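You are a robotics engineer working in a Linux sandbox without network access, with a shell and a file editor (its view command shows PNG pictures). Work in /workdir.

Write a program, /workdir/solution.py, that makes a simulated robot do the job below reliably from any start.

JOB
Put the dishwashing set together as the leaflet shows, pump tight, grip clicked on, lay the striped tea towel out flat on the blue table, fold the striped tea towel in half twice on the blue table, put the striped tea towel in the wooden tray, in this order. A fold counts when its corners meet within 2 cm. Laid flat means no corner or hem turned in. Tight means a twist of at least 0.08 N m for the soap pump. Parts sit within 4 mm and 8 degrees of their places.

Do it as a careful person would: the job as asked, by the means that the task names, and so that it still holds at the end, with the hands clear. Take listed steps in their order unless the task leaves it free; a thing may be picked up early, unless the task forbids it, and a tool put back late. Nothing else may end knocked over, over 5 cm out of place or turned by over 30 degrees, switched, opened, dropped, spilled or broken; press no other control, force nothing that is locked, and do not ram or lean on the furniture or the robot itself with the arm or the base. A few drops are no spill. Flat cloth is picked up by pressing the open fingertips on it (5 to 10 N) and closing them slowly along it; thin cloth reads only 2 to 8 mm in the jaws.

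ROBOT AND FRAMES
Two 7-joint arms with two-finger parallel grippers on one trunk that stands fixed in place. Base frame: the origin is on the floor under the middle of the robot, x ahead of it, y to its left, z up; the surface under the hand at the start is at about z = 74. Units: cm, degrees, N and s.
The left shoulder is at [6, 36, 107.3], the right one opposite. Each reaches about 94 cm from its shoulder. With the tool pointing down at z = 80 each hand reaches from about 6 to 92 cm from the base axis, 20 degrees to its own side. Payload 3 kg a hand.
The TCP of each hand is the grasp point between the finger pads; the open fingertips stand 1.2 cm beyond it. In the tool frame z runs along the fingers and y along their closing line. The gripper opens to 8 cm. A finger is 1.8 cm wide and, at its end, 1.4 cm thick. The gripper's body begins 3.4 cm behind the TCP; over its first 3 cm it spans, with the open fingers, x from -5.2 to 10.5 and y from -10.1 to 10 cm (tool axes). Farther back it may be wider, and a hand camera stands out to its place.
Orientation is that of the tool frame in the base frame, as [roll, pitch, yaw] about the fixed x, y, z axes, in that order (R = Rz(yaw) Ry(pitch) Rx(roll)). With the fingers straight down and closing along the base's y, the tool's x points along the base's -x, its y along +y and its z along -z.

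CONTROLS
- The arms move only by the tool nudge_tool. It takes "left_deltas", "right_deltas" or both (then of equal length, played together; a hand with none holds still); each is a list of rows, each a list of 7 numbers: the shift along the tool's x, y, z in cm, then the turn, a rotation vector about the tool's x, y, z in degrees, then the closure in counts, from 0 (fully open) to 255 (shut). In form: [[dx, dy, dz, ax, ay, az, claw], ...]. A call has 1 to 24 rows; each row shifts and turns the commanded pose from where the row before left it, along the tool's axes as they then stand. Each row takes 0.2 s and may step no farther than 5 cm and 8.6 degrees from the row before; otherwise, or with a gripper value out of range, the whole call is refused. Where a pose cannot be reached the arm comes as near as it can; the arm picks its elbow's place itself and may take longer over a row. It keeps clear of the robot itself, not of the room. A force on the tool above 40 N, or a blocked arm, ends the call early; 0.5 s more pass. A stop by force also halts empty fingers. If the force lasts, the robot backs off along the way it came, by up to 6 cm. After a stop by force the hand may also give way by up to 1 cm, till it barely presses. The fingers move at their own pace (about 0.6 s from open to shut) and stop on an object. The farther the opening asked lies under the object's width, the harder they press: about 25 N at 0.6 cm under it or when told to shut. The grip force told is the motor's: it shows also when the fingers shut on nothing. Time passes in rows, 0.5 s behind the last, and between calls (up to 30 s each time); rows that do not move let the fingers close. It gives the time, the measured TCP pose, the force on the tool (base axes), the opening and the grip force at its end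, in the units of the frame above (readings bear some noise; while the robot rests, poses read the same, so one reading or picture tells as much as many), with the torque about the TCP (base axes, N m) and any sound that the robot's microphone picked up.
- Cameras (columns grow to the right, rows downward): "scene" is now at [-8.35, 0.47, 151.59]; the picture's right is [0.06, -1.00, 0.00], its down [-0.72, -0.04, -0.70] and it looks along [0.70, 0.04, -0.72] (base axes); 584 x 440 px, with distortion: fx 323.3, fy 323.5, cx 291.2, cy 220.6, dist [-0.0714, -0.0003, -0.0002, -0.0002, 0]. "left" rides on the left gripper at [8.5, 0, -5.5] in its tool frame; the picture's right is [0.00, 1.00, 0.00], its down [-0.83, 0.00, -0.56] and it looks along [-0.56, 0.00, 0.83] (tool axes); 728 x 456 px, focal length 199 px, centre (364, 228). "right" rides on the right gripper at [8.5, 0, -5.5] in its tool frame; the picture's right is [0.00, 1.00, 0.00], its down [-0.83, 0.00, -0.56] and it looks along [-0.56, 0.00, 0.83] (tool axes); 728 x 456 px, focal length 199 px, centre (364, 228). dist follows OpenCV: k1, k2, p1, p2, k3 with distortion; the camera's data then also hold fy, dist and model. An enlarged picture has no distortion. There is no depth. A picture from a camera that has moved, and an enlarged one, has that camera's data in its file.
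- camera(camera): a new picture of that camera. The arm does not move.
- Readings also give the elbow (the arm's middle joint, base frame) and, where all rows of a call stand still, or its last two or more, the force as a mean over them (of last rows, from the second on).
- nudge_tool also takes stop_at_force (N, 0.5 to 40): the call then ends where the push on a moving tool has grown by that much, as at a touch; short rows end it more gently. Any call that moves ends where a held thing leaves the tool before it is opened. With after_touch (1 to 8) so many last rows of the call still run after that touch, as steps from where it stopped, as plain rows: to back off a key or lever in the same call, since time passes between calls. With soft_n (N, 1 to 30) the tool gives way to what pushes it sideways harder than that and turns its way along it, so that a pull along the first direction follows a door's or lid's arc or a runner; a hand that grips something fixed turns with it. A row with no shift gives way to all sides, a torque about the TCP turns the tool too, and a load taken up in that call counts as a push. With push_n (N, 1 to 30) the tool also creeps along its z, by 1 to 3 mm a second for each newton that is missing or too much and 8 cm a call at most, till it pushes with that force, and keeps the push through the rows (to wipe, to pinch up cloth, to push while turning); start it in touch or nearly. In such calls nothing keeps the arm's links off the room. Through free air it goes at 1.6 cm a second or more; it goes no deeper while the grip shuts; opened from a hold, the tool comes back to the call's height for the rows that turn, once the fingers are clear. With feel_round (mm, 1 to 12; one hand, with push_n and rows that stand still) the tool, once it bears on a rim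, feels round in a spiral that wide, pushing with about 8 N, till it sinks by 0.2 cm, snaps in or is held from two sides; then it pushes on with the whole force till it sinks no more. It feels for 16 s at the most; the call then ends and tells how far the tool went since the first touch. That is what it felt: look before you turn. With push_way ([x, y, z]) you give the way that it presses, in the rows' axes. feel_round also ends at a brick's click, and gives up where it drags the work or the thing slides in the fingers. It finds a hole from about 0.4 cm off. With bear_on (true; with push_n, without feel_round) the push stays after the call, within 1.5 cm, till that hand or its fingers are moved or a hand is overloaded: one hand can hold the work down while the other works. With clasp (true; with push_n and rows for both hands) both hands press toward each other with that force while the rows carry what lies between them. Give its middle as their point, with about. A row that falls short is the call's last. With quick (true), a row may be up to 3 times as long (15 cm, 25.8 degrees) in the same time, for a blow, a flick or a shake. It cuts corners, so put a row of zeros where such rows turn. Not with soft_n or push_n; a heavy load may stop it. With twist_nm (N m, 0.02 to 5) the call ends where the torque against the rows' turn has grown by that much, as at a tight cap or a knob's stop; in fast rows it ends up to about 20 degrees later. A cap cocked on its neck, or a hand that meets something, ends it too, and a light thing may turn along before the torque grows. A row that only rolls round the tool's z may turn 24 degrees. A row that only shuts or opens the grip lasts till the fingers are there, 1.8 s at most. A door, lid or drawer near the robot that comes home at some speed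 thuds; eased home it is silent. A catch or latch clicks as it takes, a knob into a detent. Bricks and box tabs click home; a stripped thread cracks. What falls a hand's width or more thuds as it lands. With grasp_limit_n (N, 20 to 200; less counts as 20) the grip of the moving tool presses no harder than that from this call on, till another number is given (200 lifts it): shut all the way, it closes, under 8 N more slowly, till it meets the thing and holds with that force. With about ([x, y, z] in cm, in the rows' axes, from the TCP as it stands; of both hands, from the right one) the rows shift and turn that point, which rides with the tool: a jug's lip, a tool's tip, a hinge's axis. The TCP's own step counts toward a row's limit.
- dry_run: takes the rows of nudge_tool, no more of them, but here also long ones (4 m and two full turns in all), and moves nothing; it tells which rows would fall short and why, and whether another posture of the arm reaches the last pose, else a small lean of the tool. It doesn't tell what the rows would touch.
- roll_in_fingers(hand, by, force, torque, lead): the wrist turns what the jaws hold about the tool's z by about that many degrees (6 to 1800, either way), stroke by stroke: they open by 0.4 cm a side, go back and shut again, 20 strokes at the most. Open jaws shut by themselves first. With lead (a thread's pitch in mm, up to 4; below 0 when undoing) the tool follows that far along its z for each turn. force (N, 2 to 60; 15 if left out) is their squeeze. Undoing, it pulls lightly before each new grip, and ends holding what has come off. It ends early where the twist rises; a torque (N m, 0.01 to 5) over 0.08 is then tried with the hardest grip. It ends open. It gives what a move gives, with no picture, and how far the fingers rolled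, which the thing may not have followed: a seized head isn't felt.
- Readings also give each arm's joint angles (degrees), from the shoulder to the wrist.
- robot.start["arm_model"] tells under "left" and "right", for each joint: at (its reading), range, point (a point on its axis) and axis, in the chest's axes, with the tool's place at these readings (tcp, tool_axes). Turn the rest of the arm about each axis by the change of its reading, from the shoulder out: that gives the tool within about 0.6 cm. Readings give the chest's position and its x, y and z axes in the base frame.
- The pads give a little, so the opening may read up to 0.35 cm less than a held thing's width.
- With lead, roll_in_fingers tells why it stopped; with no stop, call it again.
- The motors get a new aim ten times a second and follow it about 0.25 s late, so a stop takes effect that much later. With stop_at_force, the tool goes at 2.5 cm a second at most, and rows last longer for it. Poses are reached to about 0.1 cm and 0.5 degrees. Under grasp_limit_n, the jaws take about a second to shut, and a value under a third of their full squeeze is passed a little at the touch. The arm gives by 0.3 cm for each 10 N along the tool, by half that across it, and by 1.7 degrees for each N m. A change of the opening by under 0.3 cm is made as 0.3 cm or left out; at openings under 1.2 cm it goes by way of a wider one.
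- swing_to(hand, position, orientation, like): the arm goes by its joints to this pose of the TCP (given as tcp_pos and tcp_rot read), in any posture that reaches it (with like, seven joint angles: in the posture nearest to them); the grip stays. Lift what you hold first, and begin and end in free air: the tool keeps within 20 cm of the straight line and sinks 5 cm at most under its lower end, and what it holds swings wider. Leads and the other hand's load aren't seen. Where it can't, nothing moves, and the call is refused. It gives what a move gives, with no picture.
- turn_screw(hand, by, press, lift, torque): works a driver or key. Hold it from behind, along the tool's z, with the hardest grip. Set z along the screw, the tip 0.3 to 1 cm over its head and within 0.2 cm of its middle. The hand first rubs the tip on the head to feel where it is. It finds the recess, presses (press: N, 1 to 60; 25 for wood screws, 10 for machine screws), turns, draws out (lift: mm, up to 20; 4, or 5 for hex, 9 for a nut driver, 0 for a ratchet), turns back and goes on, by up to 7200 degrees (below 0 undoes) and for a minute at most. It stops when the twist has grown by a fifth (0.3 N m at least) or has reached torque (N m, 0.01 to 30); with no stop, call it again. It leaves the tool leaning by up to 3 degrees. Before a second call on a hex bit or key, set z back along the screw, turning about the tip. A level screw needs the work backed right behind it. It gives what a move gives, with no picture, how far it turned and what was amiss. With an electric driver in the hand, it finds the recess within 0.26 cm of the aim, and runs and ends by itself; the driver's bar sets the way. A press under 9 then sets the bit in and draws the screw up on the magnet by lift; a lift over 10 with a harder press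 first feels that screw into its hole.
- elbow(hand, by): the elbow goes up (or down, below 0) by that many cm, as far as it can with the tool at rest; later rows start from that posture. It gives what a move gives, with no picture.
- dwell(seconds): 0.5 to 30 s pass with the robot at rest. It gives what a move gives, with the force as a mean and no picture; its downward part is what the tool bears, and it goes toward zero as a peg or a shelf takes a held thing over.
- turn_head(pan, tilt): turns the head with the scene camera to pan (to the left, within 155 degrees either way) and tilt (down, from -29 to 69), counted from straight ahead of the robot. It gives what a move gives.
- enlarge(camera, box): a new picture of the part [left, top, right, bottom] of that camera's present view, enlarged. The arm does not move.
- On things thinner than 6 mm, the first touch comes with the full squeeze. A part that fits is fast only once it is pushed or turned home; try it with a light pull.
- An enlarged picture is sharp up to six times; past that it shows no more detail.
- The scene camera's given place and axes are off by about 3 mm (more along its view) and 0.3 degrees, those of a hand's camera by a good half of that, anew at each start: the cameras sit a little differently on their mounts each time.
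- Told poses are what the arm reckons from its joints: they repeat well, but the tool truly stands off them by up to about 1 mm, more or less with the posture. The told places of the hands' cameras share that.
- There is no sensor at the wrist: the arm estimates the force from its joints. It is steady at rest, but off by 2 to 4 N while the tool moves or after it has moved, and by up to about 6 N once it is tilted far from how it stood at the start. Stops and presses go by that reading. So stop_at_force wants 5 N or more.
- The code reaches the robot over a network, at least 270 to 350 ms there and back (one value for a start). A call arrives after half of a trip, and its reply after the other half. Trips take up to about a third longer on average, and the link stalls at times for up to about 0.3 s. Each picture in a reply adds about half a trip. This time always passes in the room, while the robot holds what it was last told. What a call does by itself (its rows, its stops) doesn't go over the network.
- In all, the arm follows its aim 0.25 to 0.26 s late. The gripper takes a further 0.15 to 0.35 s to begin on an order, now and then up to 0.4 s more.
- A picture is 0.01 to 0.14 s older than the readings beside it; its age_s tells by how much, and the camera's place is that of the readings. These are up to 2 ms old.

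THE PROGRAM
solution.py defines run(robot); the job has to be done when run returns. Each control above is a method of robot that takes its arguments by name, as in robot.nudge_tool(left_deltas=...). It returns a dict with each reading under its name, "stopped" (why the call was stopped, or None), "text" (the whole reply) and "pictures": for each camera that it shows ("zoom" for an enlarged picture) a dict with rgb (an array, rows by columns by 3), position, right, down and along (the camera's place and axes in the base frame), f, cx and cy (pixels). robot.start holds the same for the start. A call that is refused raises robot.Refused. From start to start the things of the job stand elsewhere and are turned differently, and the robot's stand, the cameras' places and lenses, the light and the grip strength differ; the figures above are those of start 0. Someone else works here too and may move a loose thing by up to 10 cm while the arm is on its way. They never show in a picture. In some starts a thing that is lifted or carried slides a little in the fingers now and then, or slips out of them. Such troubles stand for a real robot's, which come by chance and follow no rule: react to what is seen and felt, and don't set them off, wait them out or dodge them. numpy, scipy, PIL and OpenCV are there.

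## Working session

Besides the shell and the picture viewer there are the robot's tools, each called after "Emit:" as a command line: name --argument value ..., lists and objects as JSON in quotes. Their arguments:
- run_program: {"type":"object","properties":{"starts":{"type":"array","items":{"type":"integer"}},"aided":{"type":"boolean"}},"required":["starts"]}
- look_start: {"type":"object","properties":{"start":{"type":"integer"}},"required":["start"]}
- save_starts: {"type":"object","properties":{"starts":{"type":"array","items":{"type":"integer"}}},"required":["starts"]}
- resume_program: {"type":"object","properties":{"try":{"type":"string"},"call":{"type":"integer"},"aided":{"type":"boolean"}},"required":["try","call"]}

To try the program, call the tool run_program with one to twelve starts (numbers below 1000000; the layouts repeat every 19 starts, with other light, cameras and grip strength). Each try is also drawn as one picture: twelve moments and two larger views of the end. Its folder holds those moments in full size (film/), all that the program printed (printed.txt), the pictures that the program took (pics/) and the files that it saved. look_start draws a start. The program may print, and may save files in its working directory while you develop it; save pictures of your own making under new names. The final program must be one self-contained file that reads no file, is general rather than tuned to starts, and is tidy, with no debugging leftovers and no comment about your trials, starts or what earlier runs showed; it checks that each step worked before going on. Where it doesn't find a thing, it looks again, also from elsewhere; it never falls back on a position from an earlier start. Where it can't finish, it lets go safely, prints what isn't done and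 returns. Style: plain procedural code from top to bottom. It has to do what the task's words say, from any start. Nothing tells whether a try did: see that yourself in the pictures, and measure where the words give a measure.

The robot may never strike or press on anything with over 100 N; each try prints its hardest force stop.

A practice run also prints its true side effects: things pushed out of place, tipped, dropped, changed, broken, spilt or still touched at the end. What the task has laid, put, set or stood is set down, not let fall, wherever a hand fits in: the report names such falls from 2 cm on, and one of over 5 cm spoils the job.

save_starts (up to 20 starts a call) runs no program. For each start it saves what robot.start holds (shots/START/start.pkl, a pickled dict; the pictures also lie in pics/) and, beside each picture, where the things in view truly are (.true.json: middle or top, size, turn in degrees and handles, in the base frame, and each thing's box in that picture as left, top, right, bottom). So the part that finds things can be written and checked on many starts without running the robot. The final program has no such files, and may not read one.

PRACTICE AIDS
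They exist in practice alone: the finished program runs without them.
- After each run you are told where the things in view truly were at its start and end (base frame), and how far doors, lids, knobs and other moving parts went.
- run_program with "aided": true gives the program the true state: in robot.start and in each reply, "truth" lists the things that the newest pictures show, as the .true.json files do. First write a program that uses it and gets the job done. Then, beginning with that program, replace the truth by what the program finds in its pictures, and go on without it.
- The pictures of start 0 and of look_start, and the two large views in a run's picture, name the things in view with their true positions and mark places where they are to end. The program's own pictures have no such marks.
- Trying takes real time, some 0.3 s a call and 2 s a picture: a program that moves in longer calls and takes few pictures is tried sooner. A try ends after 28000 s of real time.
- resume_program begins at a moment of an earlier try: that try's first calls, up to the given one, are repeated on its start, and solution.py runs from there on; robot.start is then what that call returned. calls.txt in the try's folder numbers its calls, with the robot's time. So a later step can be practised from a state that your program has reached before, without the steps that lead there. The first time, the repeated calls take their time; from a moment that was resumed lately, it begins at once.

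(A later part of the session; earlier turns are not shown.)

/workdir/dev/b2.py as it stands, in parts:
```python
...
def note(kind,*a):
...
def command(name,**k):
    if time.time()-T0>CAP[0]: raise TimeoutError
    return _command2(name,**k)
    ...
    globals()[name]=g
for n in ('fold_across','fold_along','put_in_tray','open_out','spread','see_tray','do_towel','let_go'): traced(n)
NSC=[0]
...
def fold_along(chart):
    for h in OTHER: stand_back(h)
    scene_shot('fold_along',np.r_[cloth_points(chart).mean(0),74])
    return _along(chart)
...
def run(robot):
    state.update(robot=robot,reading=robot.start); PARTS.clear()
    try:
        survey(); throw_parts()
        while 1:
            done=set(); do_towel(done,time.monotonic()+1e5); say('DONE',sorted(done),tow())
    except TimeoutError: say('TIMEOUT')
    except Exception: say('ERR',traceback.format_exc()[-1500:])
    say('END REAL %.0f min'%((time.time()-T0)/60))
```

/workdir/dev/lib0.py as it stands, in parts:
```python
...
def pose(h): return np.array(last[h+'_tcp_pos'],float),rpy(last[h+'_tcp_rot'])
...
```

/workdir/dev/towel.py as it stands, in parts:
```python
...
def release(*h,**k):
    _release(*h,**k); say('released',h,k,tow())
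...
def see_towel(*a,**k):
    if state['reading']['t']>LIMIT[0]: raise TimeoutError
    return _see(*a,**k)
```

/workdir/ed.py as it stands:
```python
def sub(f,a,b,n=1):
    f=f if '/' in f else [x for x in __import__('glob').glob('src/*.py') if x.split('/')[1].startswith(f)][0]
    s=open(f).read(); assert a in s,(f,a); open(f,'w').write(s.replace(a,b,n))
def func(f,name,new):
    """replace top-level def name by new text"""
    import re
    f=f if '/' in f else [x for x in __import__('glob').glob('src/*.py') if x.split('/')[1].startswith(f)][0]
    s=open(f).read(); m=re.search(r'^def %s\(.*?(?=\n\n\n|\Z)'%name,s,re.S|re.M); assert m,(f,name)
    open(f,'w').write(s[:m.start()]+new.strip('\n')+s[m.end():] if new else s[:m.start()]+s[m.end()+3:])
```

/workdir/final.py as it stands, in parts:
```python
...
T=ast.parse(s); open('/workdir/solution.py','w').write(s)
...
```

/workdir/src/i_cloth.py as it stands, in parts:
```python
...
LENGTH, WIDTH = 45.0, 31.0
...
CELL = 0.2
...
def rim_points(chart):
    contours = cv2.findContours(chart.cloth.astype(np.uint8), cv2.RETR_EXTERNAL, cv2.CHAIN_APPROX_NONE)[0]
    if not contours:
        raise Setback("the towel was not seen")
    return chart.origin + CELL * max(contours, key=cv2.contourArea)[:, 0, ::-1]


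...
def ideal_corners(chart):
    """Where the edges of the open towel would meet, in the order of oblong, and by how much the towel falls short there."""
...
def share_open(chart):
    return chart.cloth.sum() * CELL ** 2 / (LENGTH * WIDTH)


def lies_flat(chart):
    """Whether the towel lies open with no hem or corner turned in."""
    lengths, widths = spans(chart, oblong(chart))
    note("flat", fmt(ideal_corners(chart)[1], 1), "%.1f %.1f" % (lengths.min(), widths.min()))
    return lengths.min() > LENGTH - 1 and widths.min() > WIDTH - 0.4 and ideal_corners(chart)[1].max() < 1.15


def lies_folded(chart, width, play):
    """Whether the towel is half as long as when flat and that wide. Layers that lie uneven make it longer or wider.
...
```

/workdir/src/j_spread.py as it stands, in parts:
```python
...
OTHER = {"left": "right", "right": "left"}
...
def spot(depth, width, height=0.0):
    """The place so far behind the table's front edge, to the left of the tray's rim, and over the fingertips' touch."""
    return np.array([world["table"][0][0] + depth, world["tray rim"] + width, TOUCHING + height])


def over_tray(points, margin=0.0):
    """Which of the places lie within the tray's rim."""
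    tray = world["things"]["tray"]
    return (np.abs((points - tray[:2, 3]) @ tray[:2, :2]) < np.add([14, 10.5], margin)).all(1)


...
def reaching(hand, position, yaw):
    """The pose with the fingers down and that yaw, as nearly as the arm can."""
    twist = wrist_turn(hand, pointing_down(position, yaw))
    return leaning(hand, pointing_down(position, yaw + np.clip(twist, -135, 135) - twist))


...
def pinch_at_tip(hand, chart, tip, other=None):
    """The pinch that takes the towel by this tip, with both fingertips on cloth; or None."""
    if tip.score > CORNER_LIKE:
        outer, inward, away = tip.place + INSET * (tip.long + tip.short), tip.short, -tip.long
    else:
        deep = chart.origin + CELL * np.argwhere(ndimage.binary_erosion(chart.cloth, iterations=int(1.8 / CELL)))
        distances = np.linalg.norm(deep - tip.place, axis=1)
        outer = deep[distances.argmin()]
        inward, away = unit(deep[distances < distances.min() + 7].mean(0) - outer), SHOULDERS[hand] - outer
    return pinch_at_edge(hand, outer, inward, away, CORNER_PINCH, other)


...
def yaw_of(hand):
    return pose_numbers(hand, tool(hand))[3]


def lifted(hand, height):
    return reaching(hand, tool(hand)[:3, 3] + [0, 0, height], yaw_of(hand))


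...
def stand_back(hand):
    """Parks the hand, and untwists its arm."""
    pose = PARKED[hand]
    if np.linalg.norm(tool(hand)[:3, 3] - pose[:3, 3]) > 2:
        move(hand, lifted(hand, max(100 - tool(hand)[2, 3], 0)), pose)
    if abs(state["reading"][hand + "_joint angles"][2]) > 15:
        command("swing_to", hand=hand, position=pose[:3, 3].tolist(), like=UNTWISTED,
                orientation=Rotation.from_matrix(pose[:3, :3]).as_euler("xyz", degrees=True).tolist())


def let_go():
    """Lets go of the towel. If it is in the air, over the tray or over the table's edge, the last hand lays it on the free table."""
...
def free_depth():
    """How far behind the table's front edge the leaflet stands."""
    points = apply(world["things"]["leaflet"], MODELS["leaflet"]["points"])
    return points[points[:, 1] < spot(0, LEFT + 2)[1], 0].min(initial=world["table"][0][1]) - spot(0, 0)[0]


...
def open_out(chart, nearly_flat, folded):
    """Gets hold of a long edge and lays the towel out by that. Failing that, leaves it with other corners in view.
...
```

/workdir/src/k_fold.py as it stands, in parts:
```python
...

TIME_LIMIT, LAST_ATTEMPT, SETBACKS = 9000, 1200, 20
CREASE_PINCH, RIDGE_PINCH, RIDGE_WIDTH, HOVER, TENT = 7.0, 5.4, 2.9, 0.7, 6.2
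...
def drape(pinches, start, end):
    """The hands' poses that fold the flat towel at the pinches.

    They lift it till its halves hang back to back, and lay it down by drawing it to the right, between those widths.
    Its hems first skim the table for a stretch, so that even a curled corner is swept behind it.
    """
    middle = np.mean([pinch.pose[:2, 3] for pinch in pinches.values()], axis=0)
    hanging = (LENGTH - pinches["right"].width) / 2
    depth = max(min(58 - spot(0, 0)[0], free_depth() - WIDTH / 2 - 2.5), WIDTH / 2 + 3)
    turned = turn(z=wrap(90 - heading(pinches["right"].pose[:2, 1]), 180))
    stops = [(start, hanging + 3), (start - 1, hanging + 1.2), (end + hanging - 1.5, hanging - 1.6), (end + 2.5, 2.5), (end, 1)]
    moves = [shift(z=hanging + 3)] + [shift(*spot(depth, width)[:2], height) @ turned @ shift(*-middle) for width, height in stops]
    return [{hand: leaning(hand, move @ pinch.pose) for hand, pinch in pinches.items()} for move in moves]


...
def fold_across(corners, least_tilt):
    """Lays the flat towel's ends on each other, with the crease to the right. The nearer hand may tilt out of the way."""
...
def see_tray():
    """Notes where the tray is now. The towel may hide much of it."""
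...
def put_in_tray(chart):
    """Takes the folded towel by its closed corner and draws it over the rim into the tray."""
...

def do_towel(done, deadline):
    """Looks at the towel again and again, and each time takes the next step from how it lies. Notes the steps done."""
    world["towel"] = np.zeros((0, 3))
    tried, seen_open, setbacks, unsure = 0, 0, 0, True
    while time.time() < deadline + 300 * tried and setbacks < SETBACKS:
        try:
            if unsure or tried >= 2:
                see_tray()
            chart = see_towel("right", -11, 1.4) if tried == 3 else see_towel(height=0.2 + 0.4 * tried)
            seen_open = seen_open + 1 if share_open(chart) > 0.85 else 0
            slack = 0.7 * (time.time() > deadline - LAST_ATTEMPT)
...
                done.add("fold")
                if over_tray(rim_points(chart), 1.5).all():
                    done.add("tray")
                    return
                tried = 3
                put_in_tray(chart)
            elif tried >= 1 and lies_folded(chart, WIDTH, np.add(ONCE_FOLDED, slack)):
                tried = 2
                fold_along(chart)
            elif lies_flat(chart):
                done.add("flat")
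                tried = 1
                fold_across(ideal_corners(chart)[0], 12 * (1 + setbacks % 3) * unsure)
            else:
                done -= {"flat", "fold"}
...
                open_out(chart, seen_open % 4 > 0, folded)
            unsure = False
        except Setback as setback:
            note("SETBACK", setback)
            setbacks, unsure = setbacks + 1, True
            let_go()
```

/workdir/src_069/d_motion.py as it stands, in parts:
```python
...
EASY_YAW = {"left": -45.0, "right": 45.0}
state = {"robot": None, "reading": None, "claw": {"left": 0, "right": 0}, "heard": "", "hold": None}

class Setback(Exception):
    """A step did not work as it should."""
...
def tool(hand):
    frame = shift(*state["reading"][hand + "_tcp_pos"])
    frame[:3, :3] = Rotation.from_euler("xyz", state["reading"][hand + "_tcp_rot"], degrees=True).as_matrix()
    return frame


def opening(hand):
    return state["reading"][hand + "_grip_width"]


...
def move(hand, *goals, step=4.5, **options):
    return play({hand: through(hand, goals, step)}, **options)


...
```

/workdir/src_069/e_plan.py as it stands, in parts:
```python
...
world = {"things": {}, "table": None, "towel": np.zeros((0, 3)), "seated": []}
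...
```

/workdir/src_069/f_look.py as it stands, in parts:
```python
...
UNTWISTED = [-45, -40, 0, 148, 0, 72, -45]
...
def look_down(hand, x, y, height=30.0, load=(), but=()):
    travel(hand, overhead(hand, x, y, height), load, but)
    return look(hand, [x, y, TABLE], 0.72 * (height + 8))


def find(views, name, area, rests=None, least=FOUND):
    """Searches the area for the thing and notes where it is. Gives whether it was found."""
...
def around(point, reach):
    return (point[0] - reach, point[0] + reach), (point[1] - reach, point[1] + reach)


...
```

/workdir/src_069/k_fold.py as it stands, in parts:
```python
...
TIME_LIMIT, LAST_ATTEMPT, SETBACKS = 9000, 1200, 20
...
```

```bash
cd /workdir && cat src/f_look.py src/g_take.py | grep -v "^\s*note(" 
```

```text
# ---------------------------------------------------------------- looking

PARTS = ["stand", "pink pad", "blue pad", "bottle", "cake", "brush head", "brush grip", "insert", "cup", "pump"]
PARKED = {"left": pointing_down([30, 62, 112]), "right": pointing_down([30, -58, 112])}
UNTWISTED = [-45, -40, 0, 148, 0, 72, -45]
FOUND, CONFIRMED = 0.3, 0.21
HAND_SHOWS_FROM_ROW = 386
lenses = {}


def learn_lenses():
    """Notes each camera's lens, and how it sits on its carrier."""
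    for camera, picture in state["reading"]["pictures"].items():
        frame = shift(*picture["position"])
        frame[:3, :3] = np.transpose([picture["right"], picture["down"], picture["along"]])
        lenses[camera] = dict(mount=frame if camera == "scene" else inverse(tool(camera)) @ frame, error=np.zeros(3),
                              f=picture["f"], cx=picture["cx"], cy=picture["cy"], size=picture["rgb"].shape[1::-1])


def look(camera, centre=None, radius=None):
    """An enlarged view of a ball round the centre; without one, of all that the camera sees."""
    lens = lenses[camera]
    carrier = np.eye(4) if camera == "scene" else tool(camera)
    size = np.array(lens["size"])
    room = size if camera == "scene" else size * [1, HAND_SHOWS_FROM_ROW / size[1]]
    middle, half = room / 2, size / 2 * room[1] / size[1]
    if centre is not None:
        x, y, depth = apply(inverse(carrier @ lens["mount"]), centre)
        depth = max(depth, 2.0)
        half = size / size[1] * np.clip(lens["f"] * radius * np.linalg.norm([x, y, depth]) / depth ** 2, size[1] / 12, half[1])
        middle = np.clip([lens["cx"] + lens["f"] * x / depth, lens["cy"] + lens["f"] * y / depth], half, room - half)
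    picture = state["robot"].enlarge(camera=camera, box=[int(edge) for edge in np.r_[middle - half, middle + half]])
    blockers = [] if camera == "scene" else [(hand_model(opening(camera)), carrier)]
    view = as_view(picture["pictures"]["zoom"], blockers, lens.get("table_blueness"))
    lens.setdefault("table_blueness", view["table_blueness"])
    view.update(axes=carrier[:3, :3], position=view["position"] + carrier[:3, :3] @ lens["error"])
    return view


def middle_of(name, frame=None):
    points = MODELS[name]["points"]
    return apply(world["things"][name] if frame is None else frame, (points.min(0) + points.max(0)) / 2)


def radius_of(name):
    return np.linalg.norm(np.ptp(MODELS[name]["points"], axis=0)) / 2


def bodies(*but):
    return [(MODELS[name], frame) for name, frame in world["things"].items() if name not in but]


def set_place(name, frame):
    """Notes a thing's place. What sits in the organizer goes with it."""
    for part in world["seated"] if name == "organizer" else []:
        world["things"][part] = frame @ inverse(world["things"][name]) @ world["things"][part]
    world["things"][name] = frame


def overhead(hand, x, y, height=30.0):
    """A pose from which the hand's camera looks straight down on the place, or as nearly as the arm reaches."""
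    offset = np.array([x + 7, y]) - SHOULDERS[hand]
    reached = unit(offset) * min(np.linalg.norm(offset), 70)
    return pointing_down([*SHOULDERS[hand] + reached, TABLE + height], tilt=17 - heading([height + 8, (offset - reached)[0]]))


def look_down(hand, x, y, height=30.0, load=(), but=()):
    travel(hand, overhead(hand, x, y, height), load, but)
    return look(hand, [x, y, TABLE], 0.72 * (height + 8))


def find(views, name, area, rests=None, least=FOUND):
    """Searches the area for the thing and notes where it is. Gives whether it was found."""
    (front, back), (right, left) = world["table"]
    area = np.clip(area[0], front + 1, back), np.clip(area[1], right, left - 1)
    matches = [search(views, name, rests or RESTS[name], area, bodies(name))]
    if name == "pump" and "stand" in world["things"]:
        hanging = world["things"]["stand"] @ shift(z=8.5)
        matches += [judge(views, name, hanging @ turn(z=yaw), table_ways(FULL_TURN), bodies(name)) for yaw in FULL_TURN]
    score, frame = max(matches, key=lambda match: match[0])
    found = score > least and middle_of(name, frame)[0] > front
    if found:
        set_place(name, frame)
    return found


def around(point, reach):
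    return (point[0] - reach, point[0] + reach), (point[1] - reach, point[1] + reach)


def look_for(name, load=(), but=()):
    """Finds a thing that is not where it was, and may have fallen over: first round there, then all over the table."""
    (front, _), (_, left) = world["table"]
    places = [(front + depth, left - width) for width in (15, 40, 65) for depth in (12, 30)]
    if name in world["things"]:
        x, y, _ = middle_of(name)
        places = [(x, y), (x + 5, y - 8), (x - 3, y + 8)] + sorted(places, key=lambda place: np.hypot(place[0] - x, place[1] - y))
    rests = RESTS[name] + [(FALLEN_OVER[name], FULL_TURN)] if name in FALLEN_OVER else None
    for place in places:
        if find([look_down("left", *place, 26, load, but)], name, around(place, 20), rests):
            return
    raise Setback(f"the {name} was not found")


def calibrate():
    """Sees the organizer from several sides, which tells where it is and how far the left camera sits off its mount."""
    equations, seen, views = [np.c_[np.zeros((3, 2)), np.eye(3) / 20]], [np.zeros(3)], []
    for yaw, offset in ((-75, 2), (0, -6), (0, 3), (75, 2)):
        centre = middle_of("organizer")
        travel("left", pointing_down(centre + [0, 0, 16], yaw) @ shift(x=offset))
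        views.append(look("left", centre, 12.5))
        sight = unit(centre - views[-1]["position"])
        ways = table_ways(range(0, 360, 6)) + [[*0.5 * sight, 0, 0, 0]]
        score, frame = max((judge(views[-1:], "organizer", world["things"]["organizer"], ways, bodies("organizer"),
                                  (spread, 0.6, 0.3, 0.1)) for spread in (1.0, 1.5, 2.0)), key=lambda match: match[0])
        if score < FOUND:
            return False
        weights = np.eye(3) - 0.6 * np.outer(sight, sight)
        equations.append(weights @ np.c_[np.eye(3)[:, :2], -views[-1]["axes"]])
        seen.append(weights @ (apply(frame, [0, 0, 3]) - [0, 0, TABLE + 3]))
    solution, misfit = np.linalg.lstsq(np.concatenate(equations), np.concatenate(seen), rcond=None)[:2]
    if misfit[0] > 0.05:
        return False
    lenses["left"]["error"] += solution[2:]
    for view in views:
        view["position"] += view["axes"] @ solution[2:]
    frame[:3, 3] = *solution[:2], TABLE
    world["things"]["organizer"] = fit(views, MODELS["organizer"], frame, ways[:3], bodies("organizer"), (0.3, 0.1))[0]
    world["things"]["leaflet"] = fit(views, MODELS["leaflet"], world["things"]["leaflet"], ways[:3], bodies("leaflet"), (2, 1, 0.3))[0]
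    return True


def survey():
    """Finds the table and everything on it."""
    learn_lenses()
    play({hand: between(hand, tool(hand), PARKED[hand], count=24) for hand in PARKED})
    scene = look("scene")
    world["table"] = (front, back), (right, left) = table_area(scene)
    world["things"]["leaflet"] = find_leaflet(scene, world["table"])
    find([scene], "tray", world["table"])
    world["tray rim"] = world["things"]["tray"][1, 3] + 11
    views = [look_down("left", front + 19, left - width) for width in (22, 58)]
    world["towel"] = towel_heap(views[1])
    area = (front, front + 44), (left - 88, left)
    found = find(views, "organizer", area)
    for attempt in range(4):
        if attempt or not found:
            look_for("organizer")
        if calibrate():
            break
    else:
        raise Setback("the organizer could not be measured")
    for view in views:
        view["position"] += view["axes"] @ lenses["left"]["error"]
    for name in [name for name in PARTS if not find(views, name, area)]:
        look_for(name)


# ---------------------------------------------------------------- taking and carrying parts (left hand)

ANY_YAW = range(0, 360, 10)
STAND_OFF = 7.0

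# A way to hold a part: the heights of the grasp point in its frame, its width there, the tool's yaws and tilts in
# its frame, how far it gives in the fingers, and the grasp point's x.
Hold = namedtuple("Hold", "part heights width yaws tilts gives x", defaults=[0.5, 0.0])
SLIGHT, SLANTED, SIDEWAYS = (0, 15, -15, 30, -30), (-36, -42, -50, -58), (90, -90, 75, -75, 105, -105, 120, -120)
STANDING_HOLDS = {hold.part: hold for hold in [
    Hold("insert", (3.7, 4.6), 0.3, (0, 180), SLIGHT, 0.2),
    Hold("pink pad", (4.0, 4.6, 5.2), 6.4, (90, 270), SLIGHT, 4.0),
    Hold("blue pad", (4.0, 4.6, 5.2), 6.4, (90, 270), SLIGHT, 4.0),
    Hold("bottle", (7.3,), 4.8, ANY_YAW, SLIGHT),
    Hold("pump", (1.95,), 3.6, ANY_YAW, (0,)),
    Hold("cup", (3.1,), 5.2, ANY_YAW, (0, 12, -12)),
    Hold("cake", (1.95,), 4.2, ANY_YAW, (0, 12, -12)),
    Hold("brush head", (3.3,), 4.0, ANY_YAW, (0, 15, -15)),
    Hold("brush grip", (2.9,), 3.6, ANY_YAW, (0, 15, -15))]}
LYING_HOLDS = {hold.part: hold for hold in [
    Hold("insert", (3.8,), 6.0, (90, 270), (-15, -27, 15, 27)),
    Hold("pink pad", (4.0,), 6.4, (90, 270), SLANTED, 4.0),
    Hold("blue pad", (4.0,), 6.4, (90, 270), SLANTED, 4.0),
    Hold("bottle", (6.3,), 4.8, ANY_YAW, SLANTED),
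    Hold("pump", (1.1,), 3.6, ANY_YAW, (-55, -62, -70, -78, 78, 70)),
    Hold("cup", (3.1,), 5.2, ANY_YAW, SLANTED),
    Hold("brush head", (3.1,), 4.0, ANY_YAW, SLANTED),
    Hold("brush grip", (2.7,), 3.6, ANY_YAW, SLANTED)]}
PARTITION = Hold("organizer", (2.6,), 1.4, (90, 270), (0, 12, -12), 0.5, 2.1)

# Further ways to hold the parts, good enough for moving them to where there is more room.
SPARE_HOLDS = [*(hold._replace(tilts=SLIGHT + (45, -45)) for hold in STANDING_HOLDS.values() if hold.part != "pump"),
               *(hold._replace(tilts=SIDEWAYS) for hold in LYING_HOLDS.values()),
               Hold("pump", (-3.0, -4.5, -6.0), 0.46, ANY_YAW, SIDEWAYS + (135, -135), 0.3),
               *(Hold(pad, (4.3, 5.2), 2.5, (0, 180), SLIGHT, 2.0) for pad in ("pink pad", "blue pad"))]


def gape(hold, margin):
    return min(hold.width + 2 * margin, 8.0)


def own_points(names):
    return np.concatenate([np.zeros((0, 3))] + [apply(world["things"][name], MODELS[name]["points"]) for name in names])


def grasp_kinds(hold):
    """The tool's poses in the part's frame. Those of one kind differ only by a turn that leaves the part alike."""
    return [[pointing_down([hold.x, 0, height], yaw, tilt) for yaw in hold.yaws] for tilt in hold.tilts for height in hold.heights]


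def spares_spout(hold, grasp):
    points = MODELS["pump"]["points"]
    return hold.part != "pump" or clearance(grasp, finger_boxes(hold.width, gape(hold, 0.8)), points[points[:, 2] > 3]) > 0.25


def roomy(poses, hold, margin, touched):
    """The tool poses that leave room round the hand, best first, each (merit, pose). The fingers may meet the touched things."""
    fingers = finger_boxes(hold.width, gape(hold, margin))
    points, own, rated = obstacles(hold.part, *touched), own_points(touched), []
    (_, back), (_, left) = world["table"]
    for pose in poses:
        twist = abs(wrist_turn("left", pose))
        stretch = min(arm_stretch("left", pose), arm_stretch("left", pose @ shift(z=-STAND_OFF)))
        wrist_over_table = (apply(pose, [0, 0, -21])[:2] < [back - 8, left + 6]).all()
        if twist < 140 and stretch > 22.5 and pose[2, 2] < -0.15 and wrist_over_table:
            room = room_at(pose, fingers, points, own)
            if room > 0.25:
                rated.append((min(room, 1.3) - twist / 400 - 2 * abs(pose[2, 1]) - pose[2, 2] / 2 - max(27 - stretch, 0) / 6, pose))
    return sorted(rated, key=lambda option: -option[0])


def ways_to_take(hold, grasps, frame):
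    return roomy([frame @ grasp for grasp in grasps if spares_spout(hold, grasp)], hold, 0.8, [])


def first_in_reach(rated):
    """The best of the rated poses that the arm can get to, or None."""
    for _, pose in rated[:8]:
        above = pose @ shift(z=-STAND_OFF)
        if trial_shortfall([{"left": stop} for stop in (raised(above, max(tool("left")[2, 3] - above[2, 3], 0)), above, pose)]) < 1:
            return pose
    return None


def plan_carry(hold, frame, seat, under):
    """The tool poses for taking the part at the frame and for putting it on the seat, or None."""
    options = []
    for rank, grasps in enumerate(grasp_kinds(hold)):
        takes = ways_to_take(hold, grasps, frame)
        puts = takes and roomy([seat @ grasp for grasp in grasps], hold, 0.4, under)
        if puts:
            options.append((takes[0][0] + puts[0][0] - 0.1 * rank, takes, puts))
            if options[-1][0] > 2.8:
                break
    for merit, takes, puts in sorted(options, key=lambda option: -option[0]):
        take, put = first_in_reach(takes), first_in_reach(puts)
        if take is not None and put is not None:
            return take, put
    return None


def still_there(name):
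    """Looks at a thing from where the left hand is, and notes its place exactly if it is about where it was."""
    view = look("left", middle_of(name), radius_of(name) + 1.5)
    frame = world["things"][name]
    score, frame = judge([view], name, frame, resting_ways(name, frame), bodies(name), (1.0, 0.5, 0.2, 0.1))
    if score > CONFIRMED:
        set_place(name, frame)
    return score > CONFIRMED


def approach(hold, take):
    """Brings the open hand before the part. Gives the pose for taking it, as seen from there."""
    grasp = inverse(world["things"][hold.part]) @ take
    state["hold"], state["claw"]["left"] = hold, claw_for(gape(hold, 0.8))
    for _ in range(3):
        travel("left", take @ shift(z=-STAND_OFF))
        if not still_there(hold.part):
            break
        planned, take = take, world["things"][hold.part] @ grasp
        if np.linalg.norm(planned[:3, 3] - take[:3, 3]) < 0.6:
            return take
        if not roomy([take], hold, 0.8, []):
            break
    raise Setback(f"the {hold.part} is not where it was")


def holds_something(hand):
    return opening(hand) > 0.1 and state["reading"][hand + "_gripper_force"] > 4


def holds_part():
    return holds_something("left") and -state["hold"].gives < opening("left") - state["hold"].width < 0.3


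def grip_part(hold, take):
    """Goes in from the stand-off and shuts the fingers. Notes the part's frame in the tool's."""
    move("left", take @ shift(z=-STAND_OFF + 1))
    move("left", take, step=0.5, stop_at_force=10)
    if np.linalg.norm(tool("left")[:3, 3] - take[:3, 3]) > 0.45:
        move("left", tool("left") @ shift(z=-STAND_OFF))
        raise Setback(f"the hand did not get to the {hold.part}")
    frame = world["things"][hold.part]
    held = inverse(tool("left")) @ frame
    state.update(taken_at=take, held=shift(y=-apply(held @ inverse(frame), take[:3, 3])[1]) @ held)
    if hold.gives > 1:
        set_fingers("left", max(hold.width - hold.gives, 0), grasp_limit_n=20)
        command("dwell", seconds=2)
    else:
        set_fingers("left", 0, grasp_limit_n=40)
    if not holds_part():
        let_go(0.8)
        raise Setback(f"the fingers did not get hold of the {hold.part}")


def allow_for_slide():
    """Looks whether the held part has slid down in the fingers."""
    name, frame = state["hold"].part, tool("left") @ state["held"]
    view = look("left", middle_of(name, frame), radius_of(name) + 2)
    matches = [judge([view], name, raised(frame, -slide), [[0, 0, 0.2, 0, 0, 0]], [], (0.5, 0.2)) for slide in np.arange(0, 2.1, 0.4)]
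    score, seen = max(matches, key=lambda match: match[0])
    if score > max(matches[0][0] + 0.1, FOUND):
        state["held"] = inverse(tool("left")) @ seen


def let_go(margin=0.4):
    start = tool("left")
    world["things"][state["hold"].part] = start @ state["held"]
    set_fingers("left", gape(state["hold"], margin))
    move("left", start @ shift(z=-2), step=1.0)
    move("left", start @ shift(z=-STAND_OFF))


def load():
    """The box round the held part, with some room below for a slide."""
    points = apply(state["held"], MODELS[state["hold"].part]["points"])
    points = np.concatenate([points, points - 0.6 * tool("left")[2, :3]])
    return [(points.min(0), points.max(0))]


def way_out(name):
    """The shift that frees the held part for lifting. A lying pump's tube may reach into the stand."""
    frame, stand = tool("left") @ state["held"], own_points(["stand"])
    if name != "pump" or frame[2, 2] > 0.5:
        return np.eye(4)
    roof, way = cKDTree(stand[stand[:, 2] > TABLE + 4, :2]), unit(frame[:2, 2])
    tube = apply(frame, [[0, 0, -z] for z in range(8)])[:, :2]
    return shift(*way * max(range(7), key=lambda back: min(roof.query(tube + back * way)[0].min(), 1.5)))


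def carry(goal):
    """Lifts the held part and takes it over everything to the tool pose."""
    name, up = state["hold"].part, raised(tool("left"), 1.5)
    if move("left", up, way_out(name) @ up, step=0.75) or not holds_part():
        raise Setback(f"the {name} slipped in the fingers")
    travel("left", goal, load(), [name])
    if not holds_part():
        raise Setback(f"the {name} slipped in the fingers")


def put_down(pose, height):
    """Lowers the held part from that height over the tool pose till it bears on something, and lets go."""
    if np.linalg.norm(tool("left")[:2, 3] - pose[:2, 3]) > 1.5:
        travel("left", raised(pose, height), [(low - height / 2, high + height / 2) for low, high in load()], [state["hold"].part])
    move("left", raised(pose, 0.1), step=0.4, stop_at_force=5)
    let_go(0.8)


def free_hand():
    """After a setback: puts back what the fingers still hold or have caught, and notes about where the part is."""
    if state["claw"]["left"] <= claw_for(gape(state["hold"], 0.3)):
        return
    command("dwell", seconds=1.5)
    name, place = state["hold"].part, state["taken_at"] @ state["held"]
    if holds_something("left"):
        put_down(state["taken_at"], 2 if holds_part() else 2 * radius_of(name))
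    else:
        place[:2, 3] = tool("left")[:2, 3]
        set_fingers("left", gape(state["hold"], 0.8))
    world["things"][name] = place


def free_spots(name):
    """Places on the table within reach of the left hand, some way apart, the roomiest first."""
    (front, _), (_, left) = world["table"]
    grid = floor_grid((front + 7, front + 46), (left - 85, left - 8), 2.0).reshape(-1, 3)
    room = cKDTree(obstacles()[:, :2]).query(grid[:, :2])[0]
    reach = np.linalg.norm(grid[:, :2] - SHOULDERS["left"], axis=1)
    spots = []
    for index in np.argsort(np.maximum(np.abs(reach - 50) - 10, 0) / 3 - np.minimum(room, 14)):
        if room[index] > radius_of(name) + 1 and reach[index] < 76 and all(np.linalg.norm(grid[index] - other) > 3.5 for other in spots):
            spots.append(grid[index])
    return spots[:16]


def carry_over(hold, take, put):
    """Takes a part from one place on the table to another, and sees how it has come to stand."""
    grip_part(hold, approach(hold, take))
    carry(raised(put, 2.5))
    put_down(put, 2.5)
    look_for(hold.part)


def move_aside(name, suits):
    """Takes a part as it lies and lays it down where there is room, turned so that its new frame suits. Gives whether it could."""
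    frame = world["things"][name]
    for hold in [hold for hold in SPARE_HOLDS if hold.part == name]:
        take = first_in_reach(ways_to_take(hold, sum(grasp_kinds(hold), []), frame))
        for place in [] if take is None else free_spots(name):
            for yaw in sorted(range(-180, 180, 30), key=abs):
                change = shift(*place[:2]) @ turn(z=yaw) @ shift(*-middle_of(name)[:2])
                puts = roomy([change @ take], hold, 0.8, [])
                if puts and suits(name, change @ frame) and first_in_reach(puts) is not None:
                    carry_over(hold, take, change @ take)
                    return True
    return False
```

```bash
cd /workdir && cat src/h_set.py; grep -n "note(" src/[a-g]_*.py | cut -c1-150
```

```text
# ---------------------------------------------------------------- the dishwashing set

# Each part's seat in the organizer's frame; the height of the rim that it has to pass; how far over its seat it is
# let go, where the fingers do not fit in with it or it has yet to be screwed down; and the things under it.
Seat = namedtuple("Seat", "place rim over under")
SEATS = {
    "insert": Seat((SQUARE_WELL, 0, WELL_FLOOR), 3.0, 0.0, ["organizer"]),
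    "pink pad": Seat((SQUARE_WELL, 1.7, WELL_FLOOR + 0.4), 5.6, 0.0, ["organizer", "insert"]),
    "blue pad": Seat((SQUARE_WELL, -1.7, WELL_FLOOR + 0.4), 6.4, 0.0, ["organizer", "insert"]),
    "bottle": Seat((BOTTLE_WELL, 0, WELL_FLOOR), 3.0, 0.0, ["organizer"]),
    "pump": Seat((BOTTLE_WELL, 0, WELL_FLOOR + 8.45), 18.2, 0.7, ["bottle"]),
    "cup": Seat((CUP_WELL, 0, WELL_FLOOR), 3.0, 0.25, ["organizer"]),
    "cake": Seat((CUP_WELL, 0, WELL_FLOOR + 0.4), 3.9, 1.8, ["organizer", "cup"]),
    "brush head": Seat((CUP_WELL, 0, WELL_FLOOR + 1.6), 3.9, 0.0, ["cup", "cake"]),
    "brush grip": Seat((CUP_WELL, 0, WELL_FLOOR + 5.2), 7.2, 0.0, ["brush head"]),
}
TAKEN_BY = {"pump": "bottle", "cake": "cup", "brush head": "cup", "brush grip": "brush head"}
TRIES_ROUND_A_RIM = [radius * turn(z=angle)[:2, 0] for radius in (0.28, 0.55) for angle in (0, 180, 60, 240, 120, 300)]
THREAD_PITCH, THREAD_TURNS = 0.3, 2


def seat_of(name):
    """Where the part belongs: in line with the part that takes it, which has some play in the organizer."""
    seat = world["things"]["organizer"] @ shift(*SEATS[name].place)
    if name in TAKEN_BY:
        seat[:2, 3] = world["things"][TAKEN_BY[name]][:2, 3]
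    return seat


def hold_for(name, frame):
    return STANDING_HOLDS[name] if frame[2, 2] > 0.75 else LYING_HOLDS[name]


def plan_seating(name, frame):
    return plan_carry(hold_for(name, frame), frame, raised(seat_of(name), SEATS[name].over), SEATS[name].under)


def over_seat(name, put):
    """The tool pose nearest to put in which the held part is in line with its seat, where it is let go."""
    seat = raised(seat_of(name), SEATS[name].over)
    yaw = heading((inverse(seat) @ put @ state["held"])[:2, 1]) - 90
    return seat @ turn(z=yaw if state["hold"].yaws is ANY_YAW else 180 * round(yaw / 180)) @ inverse(state["held"])


def organizer_stayed(name):
    """Sees from over the seat whether the organizer, or the bottle in it, has stayed. If not, it is found anew."""
    target = "bottle" if name == "pump" else "organizer"
    frame = world["things"][target]
    view = look("left", middle_of(target), radius_of(target) + 1)
    others = bodies(target, name) + [(MODELS[name], tool("left") @ state["held"])]
    score, frame = judge([view], target, frame, resting_ways(target, frame), others, (0.6, 0.3, 0.1))
    note("target", target, score, frame)
    if score < CONFIRMED:
        look_for("organizer", load(), [name])
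    elif score > 1.4 * FOUND:
        set_place(target, frame)
    return score >= CONFIRMED


def press_down(force, rows=3, **options):
    command("nudge_tool", left_deltas=[[0, 0, 0, 0, 0, 0, state["claw"]["left"]]] * rows, push_n=force,
            push_way=(-tool("left")[2, :3]).tolist(), **options)


def lower_on_seat(name, put):
    """Carries the held part over its seat and lowers it, trying again to the sides if it meets a rim. It is still held then."""
    seat = SEATS[name]
    depth = seat.rim - seat.place[2] - seat.over
    slack = np.clip(depth / 2, 0.4, 0.8)
    carry(raised(over_seat(name, put), depth + 3))
    seat_in_view = put[2, 2] < -0.5
    if seat_in_view and not organizer_stayed(name):
        carry(raised(over_seat(name, put), depth + 3))
    if name != "pump":
        allow_for_slide()
    goal = over_seat(name, put)
    move("left", raised(goal, depth + 2.5))
    note("above", name)
    move("left", raised(goal, 0.05), step=0.3, stop_at_force=6)
    for x, y in [] if name == "brush grip" else TRIES_ROUND_A_RIM:
        height = tool("left")[2, 3] - goal[2, 3]
        if height < slack or not holds_part():
            break
        note("feel", name)
        move("left", raised(tool("left"), 0.7), shift(x, y, height + 0.7) @ goal)
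        move("left", shift(x, y, 0.05) @ goal, step=0.3, stop_at_force=6)
    note("lowered", name, tool("left")[2, 3] - goal[2, 3])
    if not holds_part():
        raise Setback(f"the {name} slipped in the fingers")
    if not (click_on() if name == "brush grip" else tool("left")[2, 3] - goal[2, 3] < slack):
        move("left", raised(goal, depth + 3), step=1.0)
        raise Setback(f"the {name} did not go into its place")


def click_on():
    """Presses the held grip on to the brush head till it is heard to snap."""
    for options in (dict(force=15, rows=8), dict(force=22, feel_round=4), dict(force=30, rows=8)):
        if "snap" not in state["heard"]:
            press_down(**options)
    return "snap" in state["heard"]


def seen_on_seat(name):
    """Looks down on the seat. Gives how well the part shows there, upright or leaning, and its frame."""
    seat = seat_of(name) @ turn(z=heading((inverse(seat_of(name)) @ world["things"][name])[:2, 1]) - 90)
    top = max(own_points(["organizer", *world["seated"]])[:, 2].max(), middle_of(name, seat)[2] + 3)
    travel("left", pointing_down([*seat[:2, 3], top + 5], pose_numbers("left", tool("left"))[3]) @ shift(x=-5))
    view = look("left", middle_of(name, seat), radius_of(name) + 2)
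    others = bodies(name, "organizer", "cup")
    ways = resting_ways(name, seat) + [[0, 0, 0.2, 0, 0, 0]]
    upright = judge([view], name, seat, ways, others, (0.7, 0.4, 0.2, 0.1))
    ways += [[0, 0, 0.4, 0, 0, 0], [0, 0, 0, 6, 0, 0], [0, 0, 0, 0, 6, 0]]
    leaning = max((judge([view], name, raised(seat, 1) @ turn(x=x, y=y), ways, others, (1.5, 0.8, 0.4, 0.2))
                   for x, y in ((0, 0), (20, 0), (-20, 0), (0, 20), (0, -20))), key=lambda match: match[0])
    note("verify", name, *upright, upright[1][:3, 3] - seat[:3, 3], leaning[0], np.degrees(np.arccos(leaning[1][2, 2])))
    return leaning if leaning[0] > upright[0] + 0.1 and leaning[1][2, 2] < 0.975 and name != "cake" else upright


def half_turn_grasp(spout):
    """The pose, on the pump's collar and clear of the spout, from which the wrist can turn half round."""
    grasps = [pointing_down(world["things"]["pump"][:3, 3] + [0, 0, 1.95], spout + side + skew)
              for side in (0, 180) for skew in (0, -15, 15, -28, 28)]
    return min(grasps, key=lambda grasp: max(abs(wrist_turn("left", grasp) - 90), 40))


def roll(angle, step, **options):
    count = int(np.ceil(abs(angle) / step))
    return command("nudge_tool", left_deltas=[[0, 0, 0, 0, 0, angle / count, state["claw"]["left"]]] * count, **options)


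def screw_pump():
    """Turns the pump down, pressing so that the bottle is held by its foot, and on till the spout points to the side."""
    pump = seen_on_seat("pump")[1]
    spout = heading(pump[:2, 1])
    world["things"]["pump"] = shift(*raised(seat_of("pump"), 0.6)[:3, 3]) @ turn(z=spout - 90)
    least = 360 * THREAD_TURNS + 120
    remaining, turned = least + (spout - least - heading(-seat_of("pump")[:2, 1]) - 8) % 360, 0
    state["claw"]["left"] = claw_for(5.6)
    travel("left", raised(half_turn_grasp(spout), 5.5))
    while turned < 360 * (THREAD_TURNS + 4):
        grasp = half_turn_grasp(spout)
        move("left", raised(grasp, 5.5))
        if move("left", grasp, step=0.5, stop_at_force=10):
            raise Setback("the hand met the pump's spout")
        if not 3.2 < set_fingers("left", 0, grasp_limit_n=60) < 3.9:
            raise Setback("the fingers missed the pump's collar")
        stroke = min(remaining, 180)
        press_down(10)
        roll(stroke, 7.6, push_n=10 if turned + stroke < 360 * THREAD_TURNS - 90 else 20)
        remaining, turned, spout = remaining - stroke, turned + stroke, spout - stroke
        note("turned", turned, fmt(pose_numbers("left", tool("left"))), state["reading"]["left_ft_torque"])
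        tight = remaining == 0 and twist_holds()
        remaining = remaining or 352
        grasp = tool("left")
        set_fingers("left", 5.6)
        move("left", raised(grasp, 5.5))
        down = THREAD_PITCH * max(THREAD_TURNS - turned / 360, 0)
        world["things"]["pump"] = shift(*raised(seat_of("pump"), down)[:3, 3]) @ turn(z=spout - 90)
        if tight:
            return
    raise Setback("the pump did not get tight")


def twist_holds():
    """Takes a fresh grip on the collar and tells whether the pump then stands a good twist."""
    set_fingers("left", 4.4)
    set_fingers("left", 0)
    press_down(25)
    stopped = roll(16, 1.5, push_n=25, twist_nm=0.14)["stopped"]
    note("twist", stopped)
    return "torque" in (stopped or "")


def make_room(name, suits):
    """Moves the loose part that is nearest to the named one, or is that one, to a place that suits."""
    loose = [part for part in SEATS if part not in world["seated"]]
    if not any(move_aside(part, suits) for part in sorted(loose, key=lambda part: np.linalg.norm(middle_of(part) - middle_of(name)))):
        raise Setback(f"the hand has no room to take the {name} to its place")


def seat_part(name):
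    """Takes one part to its place, makes it fast and checks it."""
    for _ in range(4):
        plan = plan_seating(name, world["things"][name])
        if plan:
            break
        make_room(name, lambda part, frame: plan_seating(name, frame) is not None if part == name
                  else np.linalg.norm(middle_of(part, frame) - middle_of(name)) > 16)
    else:
        raise Setback(f"the hand has no room to take the {name} to its place")
    hold = hold_for(name, world["things"][name])
    grip_part(hold, approach(hold, plan[0]))
    state["heard"] = ""
    lower_on_seat(name, plan[1])
    let_go(0.8 if name == "pump" else 0.4)
    if name == "pump":
        screw_pump()
    score, frame = seen_on_seat(name)
    offset = inverse(seat_of(name)) @ frame
    if score < FOUND or np.abs(offset[:2, 3]).max() > 0.6 or offset[2, 3] > 0.8 or offset[2, 2] < 0.97:
        world["things"][name] = frame
        raise Setback(f"the {name} does not sit in its place")
    world["things"][name] = seat_of(name) @ shift(*np.clip(offset[:2, 3], -0.25, 0.25)) @ turn(z=heading(offset[:2, 1]) - 90)
    world["seated"].append(name)
    note("seated", name)


def leaves_room_for_towel(frame):
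    return apply(frame, MODELS["organizer"]["points"])[:, 1].min() > spot(0, LEFT + 11)[1]


def organizer_places():
    """Frames for the organizer that leave room for the towel, the handiest first, each with the loose parts in its way."""
    (front, back), (_, left) = world["table"]
    points = MODELS["organizer"]["points"]
    points = points[points[:, 2] > 2.9][::3]
    trees = {name: cKDTree(own_points([name])[:, :2]) for name in ["stand", "leaflet", *SEATS]}
    rated = []
    for centre in floor_grid((front + 7, back - 7), (left - 24, left - 6), 1.5).reshape(-1, 3):
        for yaw in range(-90, 91, 10):
            place = shift(*centre) @ turn(z=heading(world["things"]["organizer"][:2, 0]) + yaw)
            flat = apply(place, points)[:, :2]
            edge = min(flat[:, 0].min() - front, left - flat[:, 1].max())
            if edge < 2.5 or not leaves_room_for_towel(place):
                continue
            gaps = {name: tree.query(flat)[0].min() for name, tree in trees.items()}
            if min(gaps["stand"], gaps["leaflet"]) > 1.8:
                in_way = [name for name in SEATS if gaps[name] < (4.5 if name == "pump" else 1.5)]
                reach = np.abs(np.linalg.norm(flat - SHOULDERS["left"], axis=1) - 52).max()
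                room = np.minimum([edge, *gaps.values()], 6).sum() / 2 + min(gaps["pump"], 9) / 3
                behind = centre[0] > world["things"]["leaflet"][0, 3]
                rated.append((room - 1.5 * len(in_way) - max(reach - 16, 0) - abs(yaw) / 45 - 2 * behind, place, in_way))
    return [option[1:] for option in sorted(rated, key=lambda option: -option[0])]


def could_be_filled(place):
    """Whether the hand would have room to put each part on its seat, were the organizer at this place."""
    things, enough = world["things"], True
    world["things"] = {"stand": things["stand"], "leaflet": things["leaflet"], "organizer": place}
    for name, seat in SEATS.items():
        hold, frame = STANDING_HOLDS[name], raised(seat_of(name), seat.over)
        enough = enough and any(merit > 0.5 for grasps in grasp_kinds(hold)
                                for merit, _ in roomy([frame @ grasp for grasp in grasps], hold, 0.4, seat.under))
        world["things"][name] = seat_of(name) @ turn(z=180)
    world["things"] = things
    return enough


def out_of_organizers_way(part, frame):
    middle = middle_of(part, frame)
    return middle[1] < spot(0, LEFT + 2)[1] and np.linalg.norm(middle - middle_of("organizer")) > 17


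def shift_organizer():
    """Carries the empty organizer, by its partition, to the end of the table. Loose parts in its way are moved first."""
    for _ in range(8):
        if leaves_room_for_towel(shift(y=2) @ world["things"]["organizer"]):
            return
        takes, stuck = ways_to_take(PARTITION, sum(grasp_kinds(PARTITION), []), world["things"]["organizer"]), set()
        for place, in_way in organizer_places():
            change = place @ inverse(world["things"]["organizer"])
            options = [option for option in takes if stuck.isdisjoint(in_way) and roomy([change @ option[1]], PARTITION, 0.8, in_way)]
            take = first_in_reach(options) if options and could_be_filled(place) else None
            if take is None or first_in_reach([(0, change @ take)]) is None:
                continue
            if not in_way:
                carry_over(PARTITION, take, change @ take)
                break
            if move_aside(in_way[0], out_of_organizers_way):
                break
            stuck.add(in_way[0])
        else:
            make_room("organizer", out_of_organizers_way)
    raise Setback("there is no room for the organizer beside the towel's place")


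def persist(step, hold):
    """Does a step with the held kind of part, and after a setback finds that part again and starts over."""
    for attempt in range(8):
        try:
            if attempt:
                free_hand()
                if not still_there(state["hold"].part):
                    look_for(state["hold"].part)
            state["hold"] = hold
            return step()
        except Setback as setback:
            note("SETBACK", setback)
    raise Setback(f"the {hold.part} could not be put in its place")


def assemble():
    persist(shift_organizer, PARTITION)
    for name in SEATS:
        persist(lambda: seat_part(name), STANDING_HOLDS[name])


src/d_motion.py:108:    note("trial", reply.replace("\n", " | ")[:300])
src/e_plan.py:65:    note("way", best[0], detour)
src/f_look.py:81:    note("find", name, score, frame)
src/f_look.py:123:    note("calibrate", solution, misfit)
src/g_take.py:98:            note("plan", hold.part, merit, take, put)
src/g_take.py:108:    note("recheck", name, score, frame)
src/g_take.py:153:    note("grip", hold.part)
src/g_take.py:165:    note("held", name, matches[0][0], score, seen[2, 3] - frame[2, 3])
src/g_take.py:242:    note("aside", hold.part, hold.width, fmt(pose_numbers("left", take), 0), fmt(pose_numbers("left", put), 0))
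```

```bash
cd /workdir && grep -n "def let_go\|def let_" src/*.py src_ctx15/*.py src_068/*.py; ls runs/067_start61 | grep -v "chart\|snap\|scene\|view" ; for f in src/[a-h]*.py; do diff $f src_ctx15/$(basename $f); done; cat >> final.py <<'E'
import collections
top=[x for n in T.body for x in ([n.name] if isinstance(n,(ast.FunctionDef,ast.ClassDef)) else [m.id for t in n.targets for m in ast.walk(t) if isinstance(m,ast.Name)] if isinstance(n,ast.Assign) else [])]
print('duplicates',[k for k,v in collections.Counter(top).items() if v>1])
E
```

```text
src/g_take.py:170:def let_go(margin=0.4):
src/j_spread.py:190:def let_go():
src_ctx15/g_take.py:170:def let_go(margin=0.4):
src_068/g_take.py:170:def let_go(margin=0.4):
src_068/j_spread.py:186:def let_go():
calls.txt
close03.pkl
film
film.png
log.txt
pics
printed.txt
solution.py
2d1
< import time
4d2
< from itertools import combinations
```

```bash
cd /workdir && python - <<'E'
from ed import *
func('j','let_go','''def let_go_of_towel():
    """Lets go. If the towel is in the air, over the tray or at the table's edge, the last hand lays it on the free table."""
    def has_cloth(hand):
        return 0.1 < opening(hand) < 2

    for hand in sorted(holding, key=has_cloth):
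        depth, width, height = tool(hand)[:3, 3] - spot(0, 0)
        if len(holding) == 1 and has_cloth(hand) and (height > 9 or width < 0 or depth < 9 or state["overhang"]):
            stand_back(OTHER[hand])
            stops = [reaching(hand, spot(*place), yaw_of(hand)) for place in ((12, 24, 40), (26, 24, 5))]
            move(hand, lifted(hand, max(40 - height, 0)), *stops, step=3.0)
        release(hand)
''')
sub('j','''        command("swing_to", hand=hand, position=pose[:3, 3].tolist(), like=UNTWISTED,
                orientation=Rotation.from_matrix(pose[:3, :3]).as_euler("xyz", degrees=True).tolist())''',
'''        with suppress(Setback):
            command("swing_to", hand=hand, position=pose[:3, 3].tolist(), like=UNTWISTED,
                    orientation=Rotation.from_matrix(pose[:3, :3]).as_euler("xyz", degrees=True).tolist())''')
sub('j','"""Parks the hand, and untwists its arm."""','"""Parks the hand, and untwists its arm if there is a way."""')
sub('j','''        deep = chart.origin + CELL * np.argwhere(ndimage.binary_erosion(chart.cloth, iterations=int(1.8 / CELL)))
''','''        inset = CELL * ndimage.distance_transform_cdt(chart.cloth, "taxicab")
        deep = chart.origin + CELL * np.argwhere(inset >= min(1.9, inset.max()))
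''')
sub('a','from itertools import combinations\n','from contextlib import suppress\nfrom itertools import combinations\n')
sub('d','"hold": None}','"hold": None, "overhang": False}')
sub('f_look','''    find([scene], "tray", world["table"])
''','''    places = [(front + 20, right + width) for width in (25, 45)]
    if not (find([scene], "tray", world["table"])
            or any(find([look_down("right", *place, 34)], "tray", around(place, 25)) for place in places)):
        raise Setback("the tray was not found")
''')
sub('h','''            note("SETBACK", setback)
''','''            note("SETBACK", setback)
            print("Setback:", setback)
''')
sub('k',"depth = max(min(58 - spot(0, 0)[0], free_depth() - WIDTH / 2 - 2.5), WIDTH / 2 + 3)","depth = np.clip(min(58 - spot(0, 0)[0], free_depth() - WIDTH / 2 - 2.5), WIDTH / 2 + 3, WIDTH / 2 + 8)")
sub('k',"TIME_LIMIT, LAST_ATTEMPT, SETBACKS = 9000, 1200, 20","TIME_LIMIT, LAST_ATTEMPT, SETBACKS_IN_A_ROW = 7500, 1200, 8")
func('k','do_towel','''def do_towel(done, deadline):
    """Looks at the towel again and again, and each time takes the next step from how it lies. Notes the steps done.

    A fold that has come out uneven is opened again. Tried counts the steps since: one fold, both folds, the tray.
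    """
    world["towel"] = np.zeros((0, 3))
    tried, seen_open, setbacks, unsure = 0, 0, 0, True
    while time.time() < deadline + 300 * tried and setbacks < SETBACKS_IN_A_ROW:
        try:
            let_go_of_towel()
            if unsure or tried >= 2:
                see_tray()
            chart = see_towel("right", -11, 1.4) if tried == 3 else see_towel(height=0.2 + 0.4 * tried)
            seen_open = seen_open + 1 if share_open(chart) > 0.85 else 0
            slack = 0.7 * (time.time() > deadline - LAST_ATTEMPT)
            if tried >= 2 and lies_folded(chart, WIDTH / 2, np.add(IN_TRAY if tried == 3 else TWICE_FOLDED, slack)):
                done.add("fold")
                if over_tray(rim_points(chart), 1.5).all():
                    done.add("tray")
                    return
                tried = 3
                put_in_tray(chart)
            elif tried >= 1 and lies_folded(chart, WIDTH, ONCE_FOLDED):
                tried = 2
                fold_along(chart)
            elif lies_flat(chart):
                done.add("flat")
                tried = 1
                fold_across(ideal_corners(chart)[0], 12 * (setbacks % 4))
            else:
                if tried:
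                    print("The fold is not even: laying the towel out again")
                done -= {"flat", "fold"}
                folded, tried = tried in (1, 2) and share_open(chart) < 0.6 / tried, 0
                open_out(chart, seen_open % 4 > 0, folded)
            setbacks, unsure = 0, False
        except Setback as setback:
            note("SETBACK", setback)
            print("Setback:", setback)
            setbacks, unsure = setbacks + 1, True
''')
sub('l',"        let_go()\n","        let_go_of_towel()\n")
E
sed -i "s/'do_towel','let_go')/'do_towel')/" dev/b2.py; sed -i "s/time.monotonic()+1e5/time.time()+1e5/" dev/b2.py
./mk.sh a-l dev/aid.py dev/towel.py dev/b2.py && timeout 250 python dev/mock2.py 069_start15 900 | cut -c1-160 | tail -12; grep -c . /tmp/mk/log.txt; grep "ERR\|SETBACK\|DONE\|fold plan" /tmp/mk/log.txt; timeout 250 python dev/mock2.py 069_start14 100 >/dev/null; grep "ERR\|SETBACK\|DONE\|fold plan" /tmp/mk/log.txt;  timeout 250 python dev/mock2.py 069_start17 100 >/dev/null; grep "ERR\|SETBACK\|DONE\|fold plan\|take " /tmp/mk/log.txt; python final.py
```

```text
2516 solution.py
1051.0 >> see_tray
1060.2 REAL 0 min  [([55.0, -37.0, 75.1], -90.0)]
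1060.2 chart #0 area 0.24 
1060.2 flat [0.1 0.2 0.5 0.5] 15.5 10.5
1060.2 >> open_out
1060.2 tip [42.5 -32.2] 0.91
1064.8 take right [44.8 -36.2 75.3 15.0 0.0 -0.0] -2.5 5.0
1072.4 pressed r [44.80 -36.18 75.50 15.00 -0.00 0.00] F[0, 0, 8] T[0.0, 0.0, 0.0] 
1074.8 pinch 0.3 
1095.0 TIMEOUT
1095.0 END REAL 0 min

212
 751.4 fold plan -0.82 ['left', 'right'] [36 48] [36 11]
 880.0 fold plan -0.82 ['left', 'right'] [36 48] [36 11]
1051.0 DONE ['flat', 'fold', 'tray'] 
 632.8 fold plan -0.88 ['left', 'right'] [33 48] [33 11]
 339.2 take right [63.2 -9.8 75.3 86.7 -0.0 -0.0] 2.5 5.0
 384.0 take right [36.0 -2.8 75.3 90.0 -0.0 -0.0] -2.5 5.0
 413.0 take left [47.1 -0.1 75.3 -115.0 -0.0 -0.0] 2.5 5.0
 459.8 take right [37.4 8.3 75.3 225.0 -0.0 -0.0] -2.5 5.0
 495.0 take left [45.2 7.0 75.3 -90.0 -0.0 -0.0] -2.5 5.0
 540.0 take right [40.3 -16.6 75.3 115.0 -0.0 0.0] 2.5 5.0
 570.2 take left [42.9 -16.3 75.3 -65.0 -3.0 -0.0] -2.5 5.0
Traceback (most recent call last):
  File "/workdir/final.py", line 8, in <module>
    T=ast.parse(s); open('/workdir/solution.py','w').write(s)
    return compile(source, filename, mode, flags,
                   _feature_version=feature_version, optimize=optimize)
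  File "<unknown>", line 1710
    press_on({hand: pinch.pose for hand, pinch in pinches.items()}, width, force)
    ^^^^^^^^
IndentationError: expected an indented block after 'for' statement on line 1709
```

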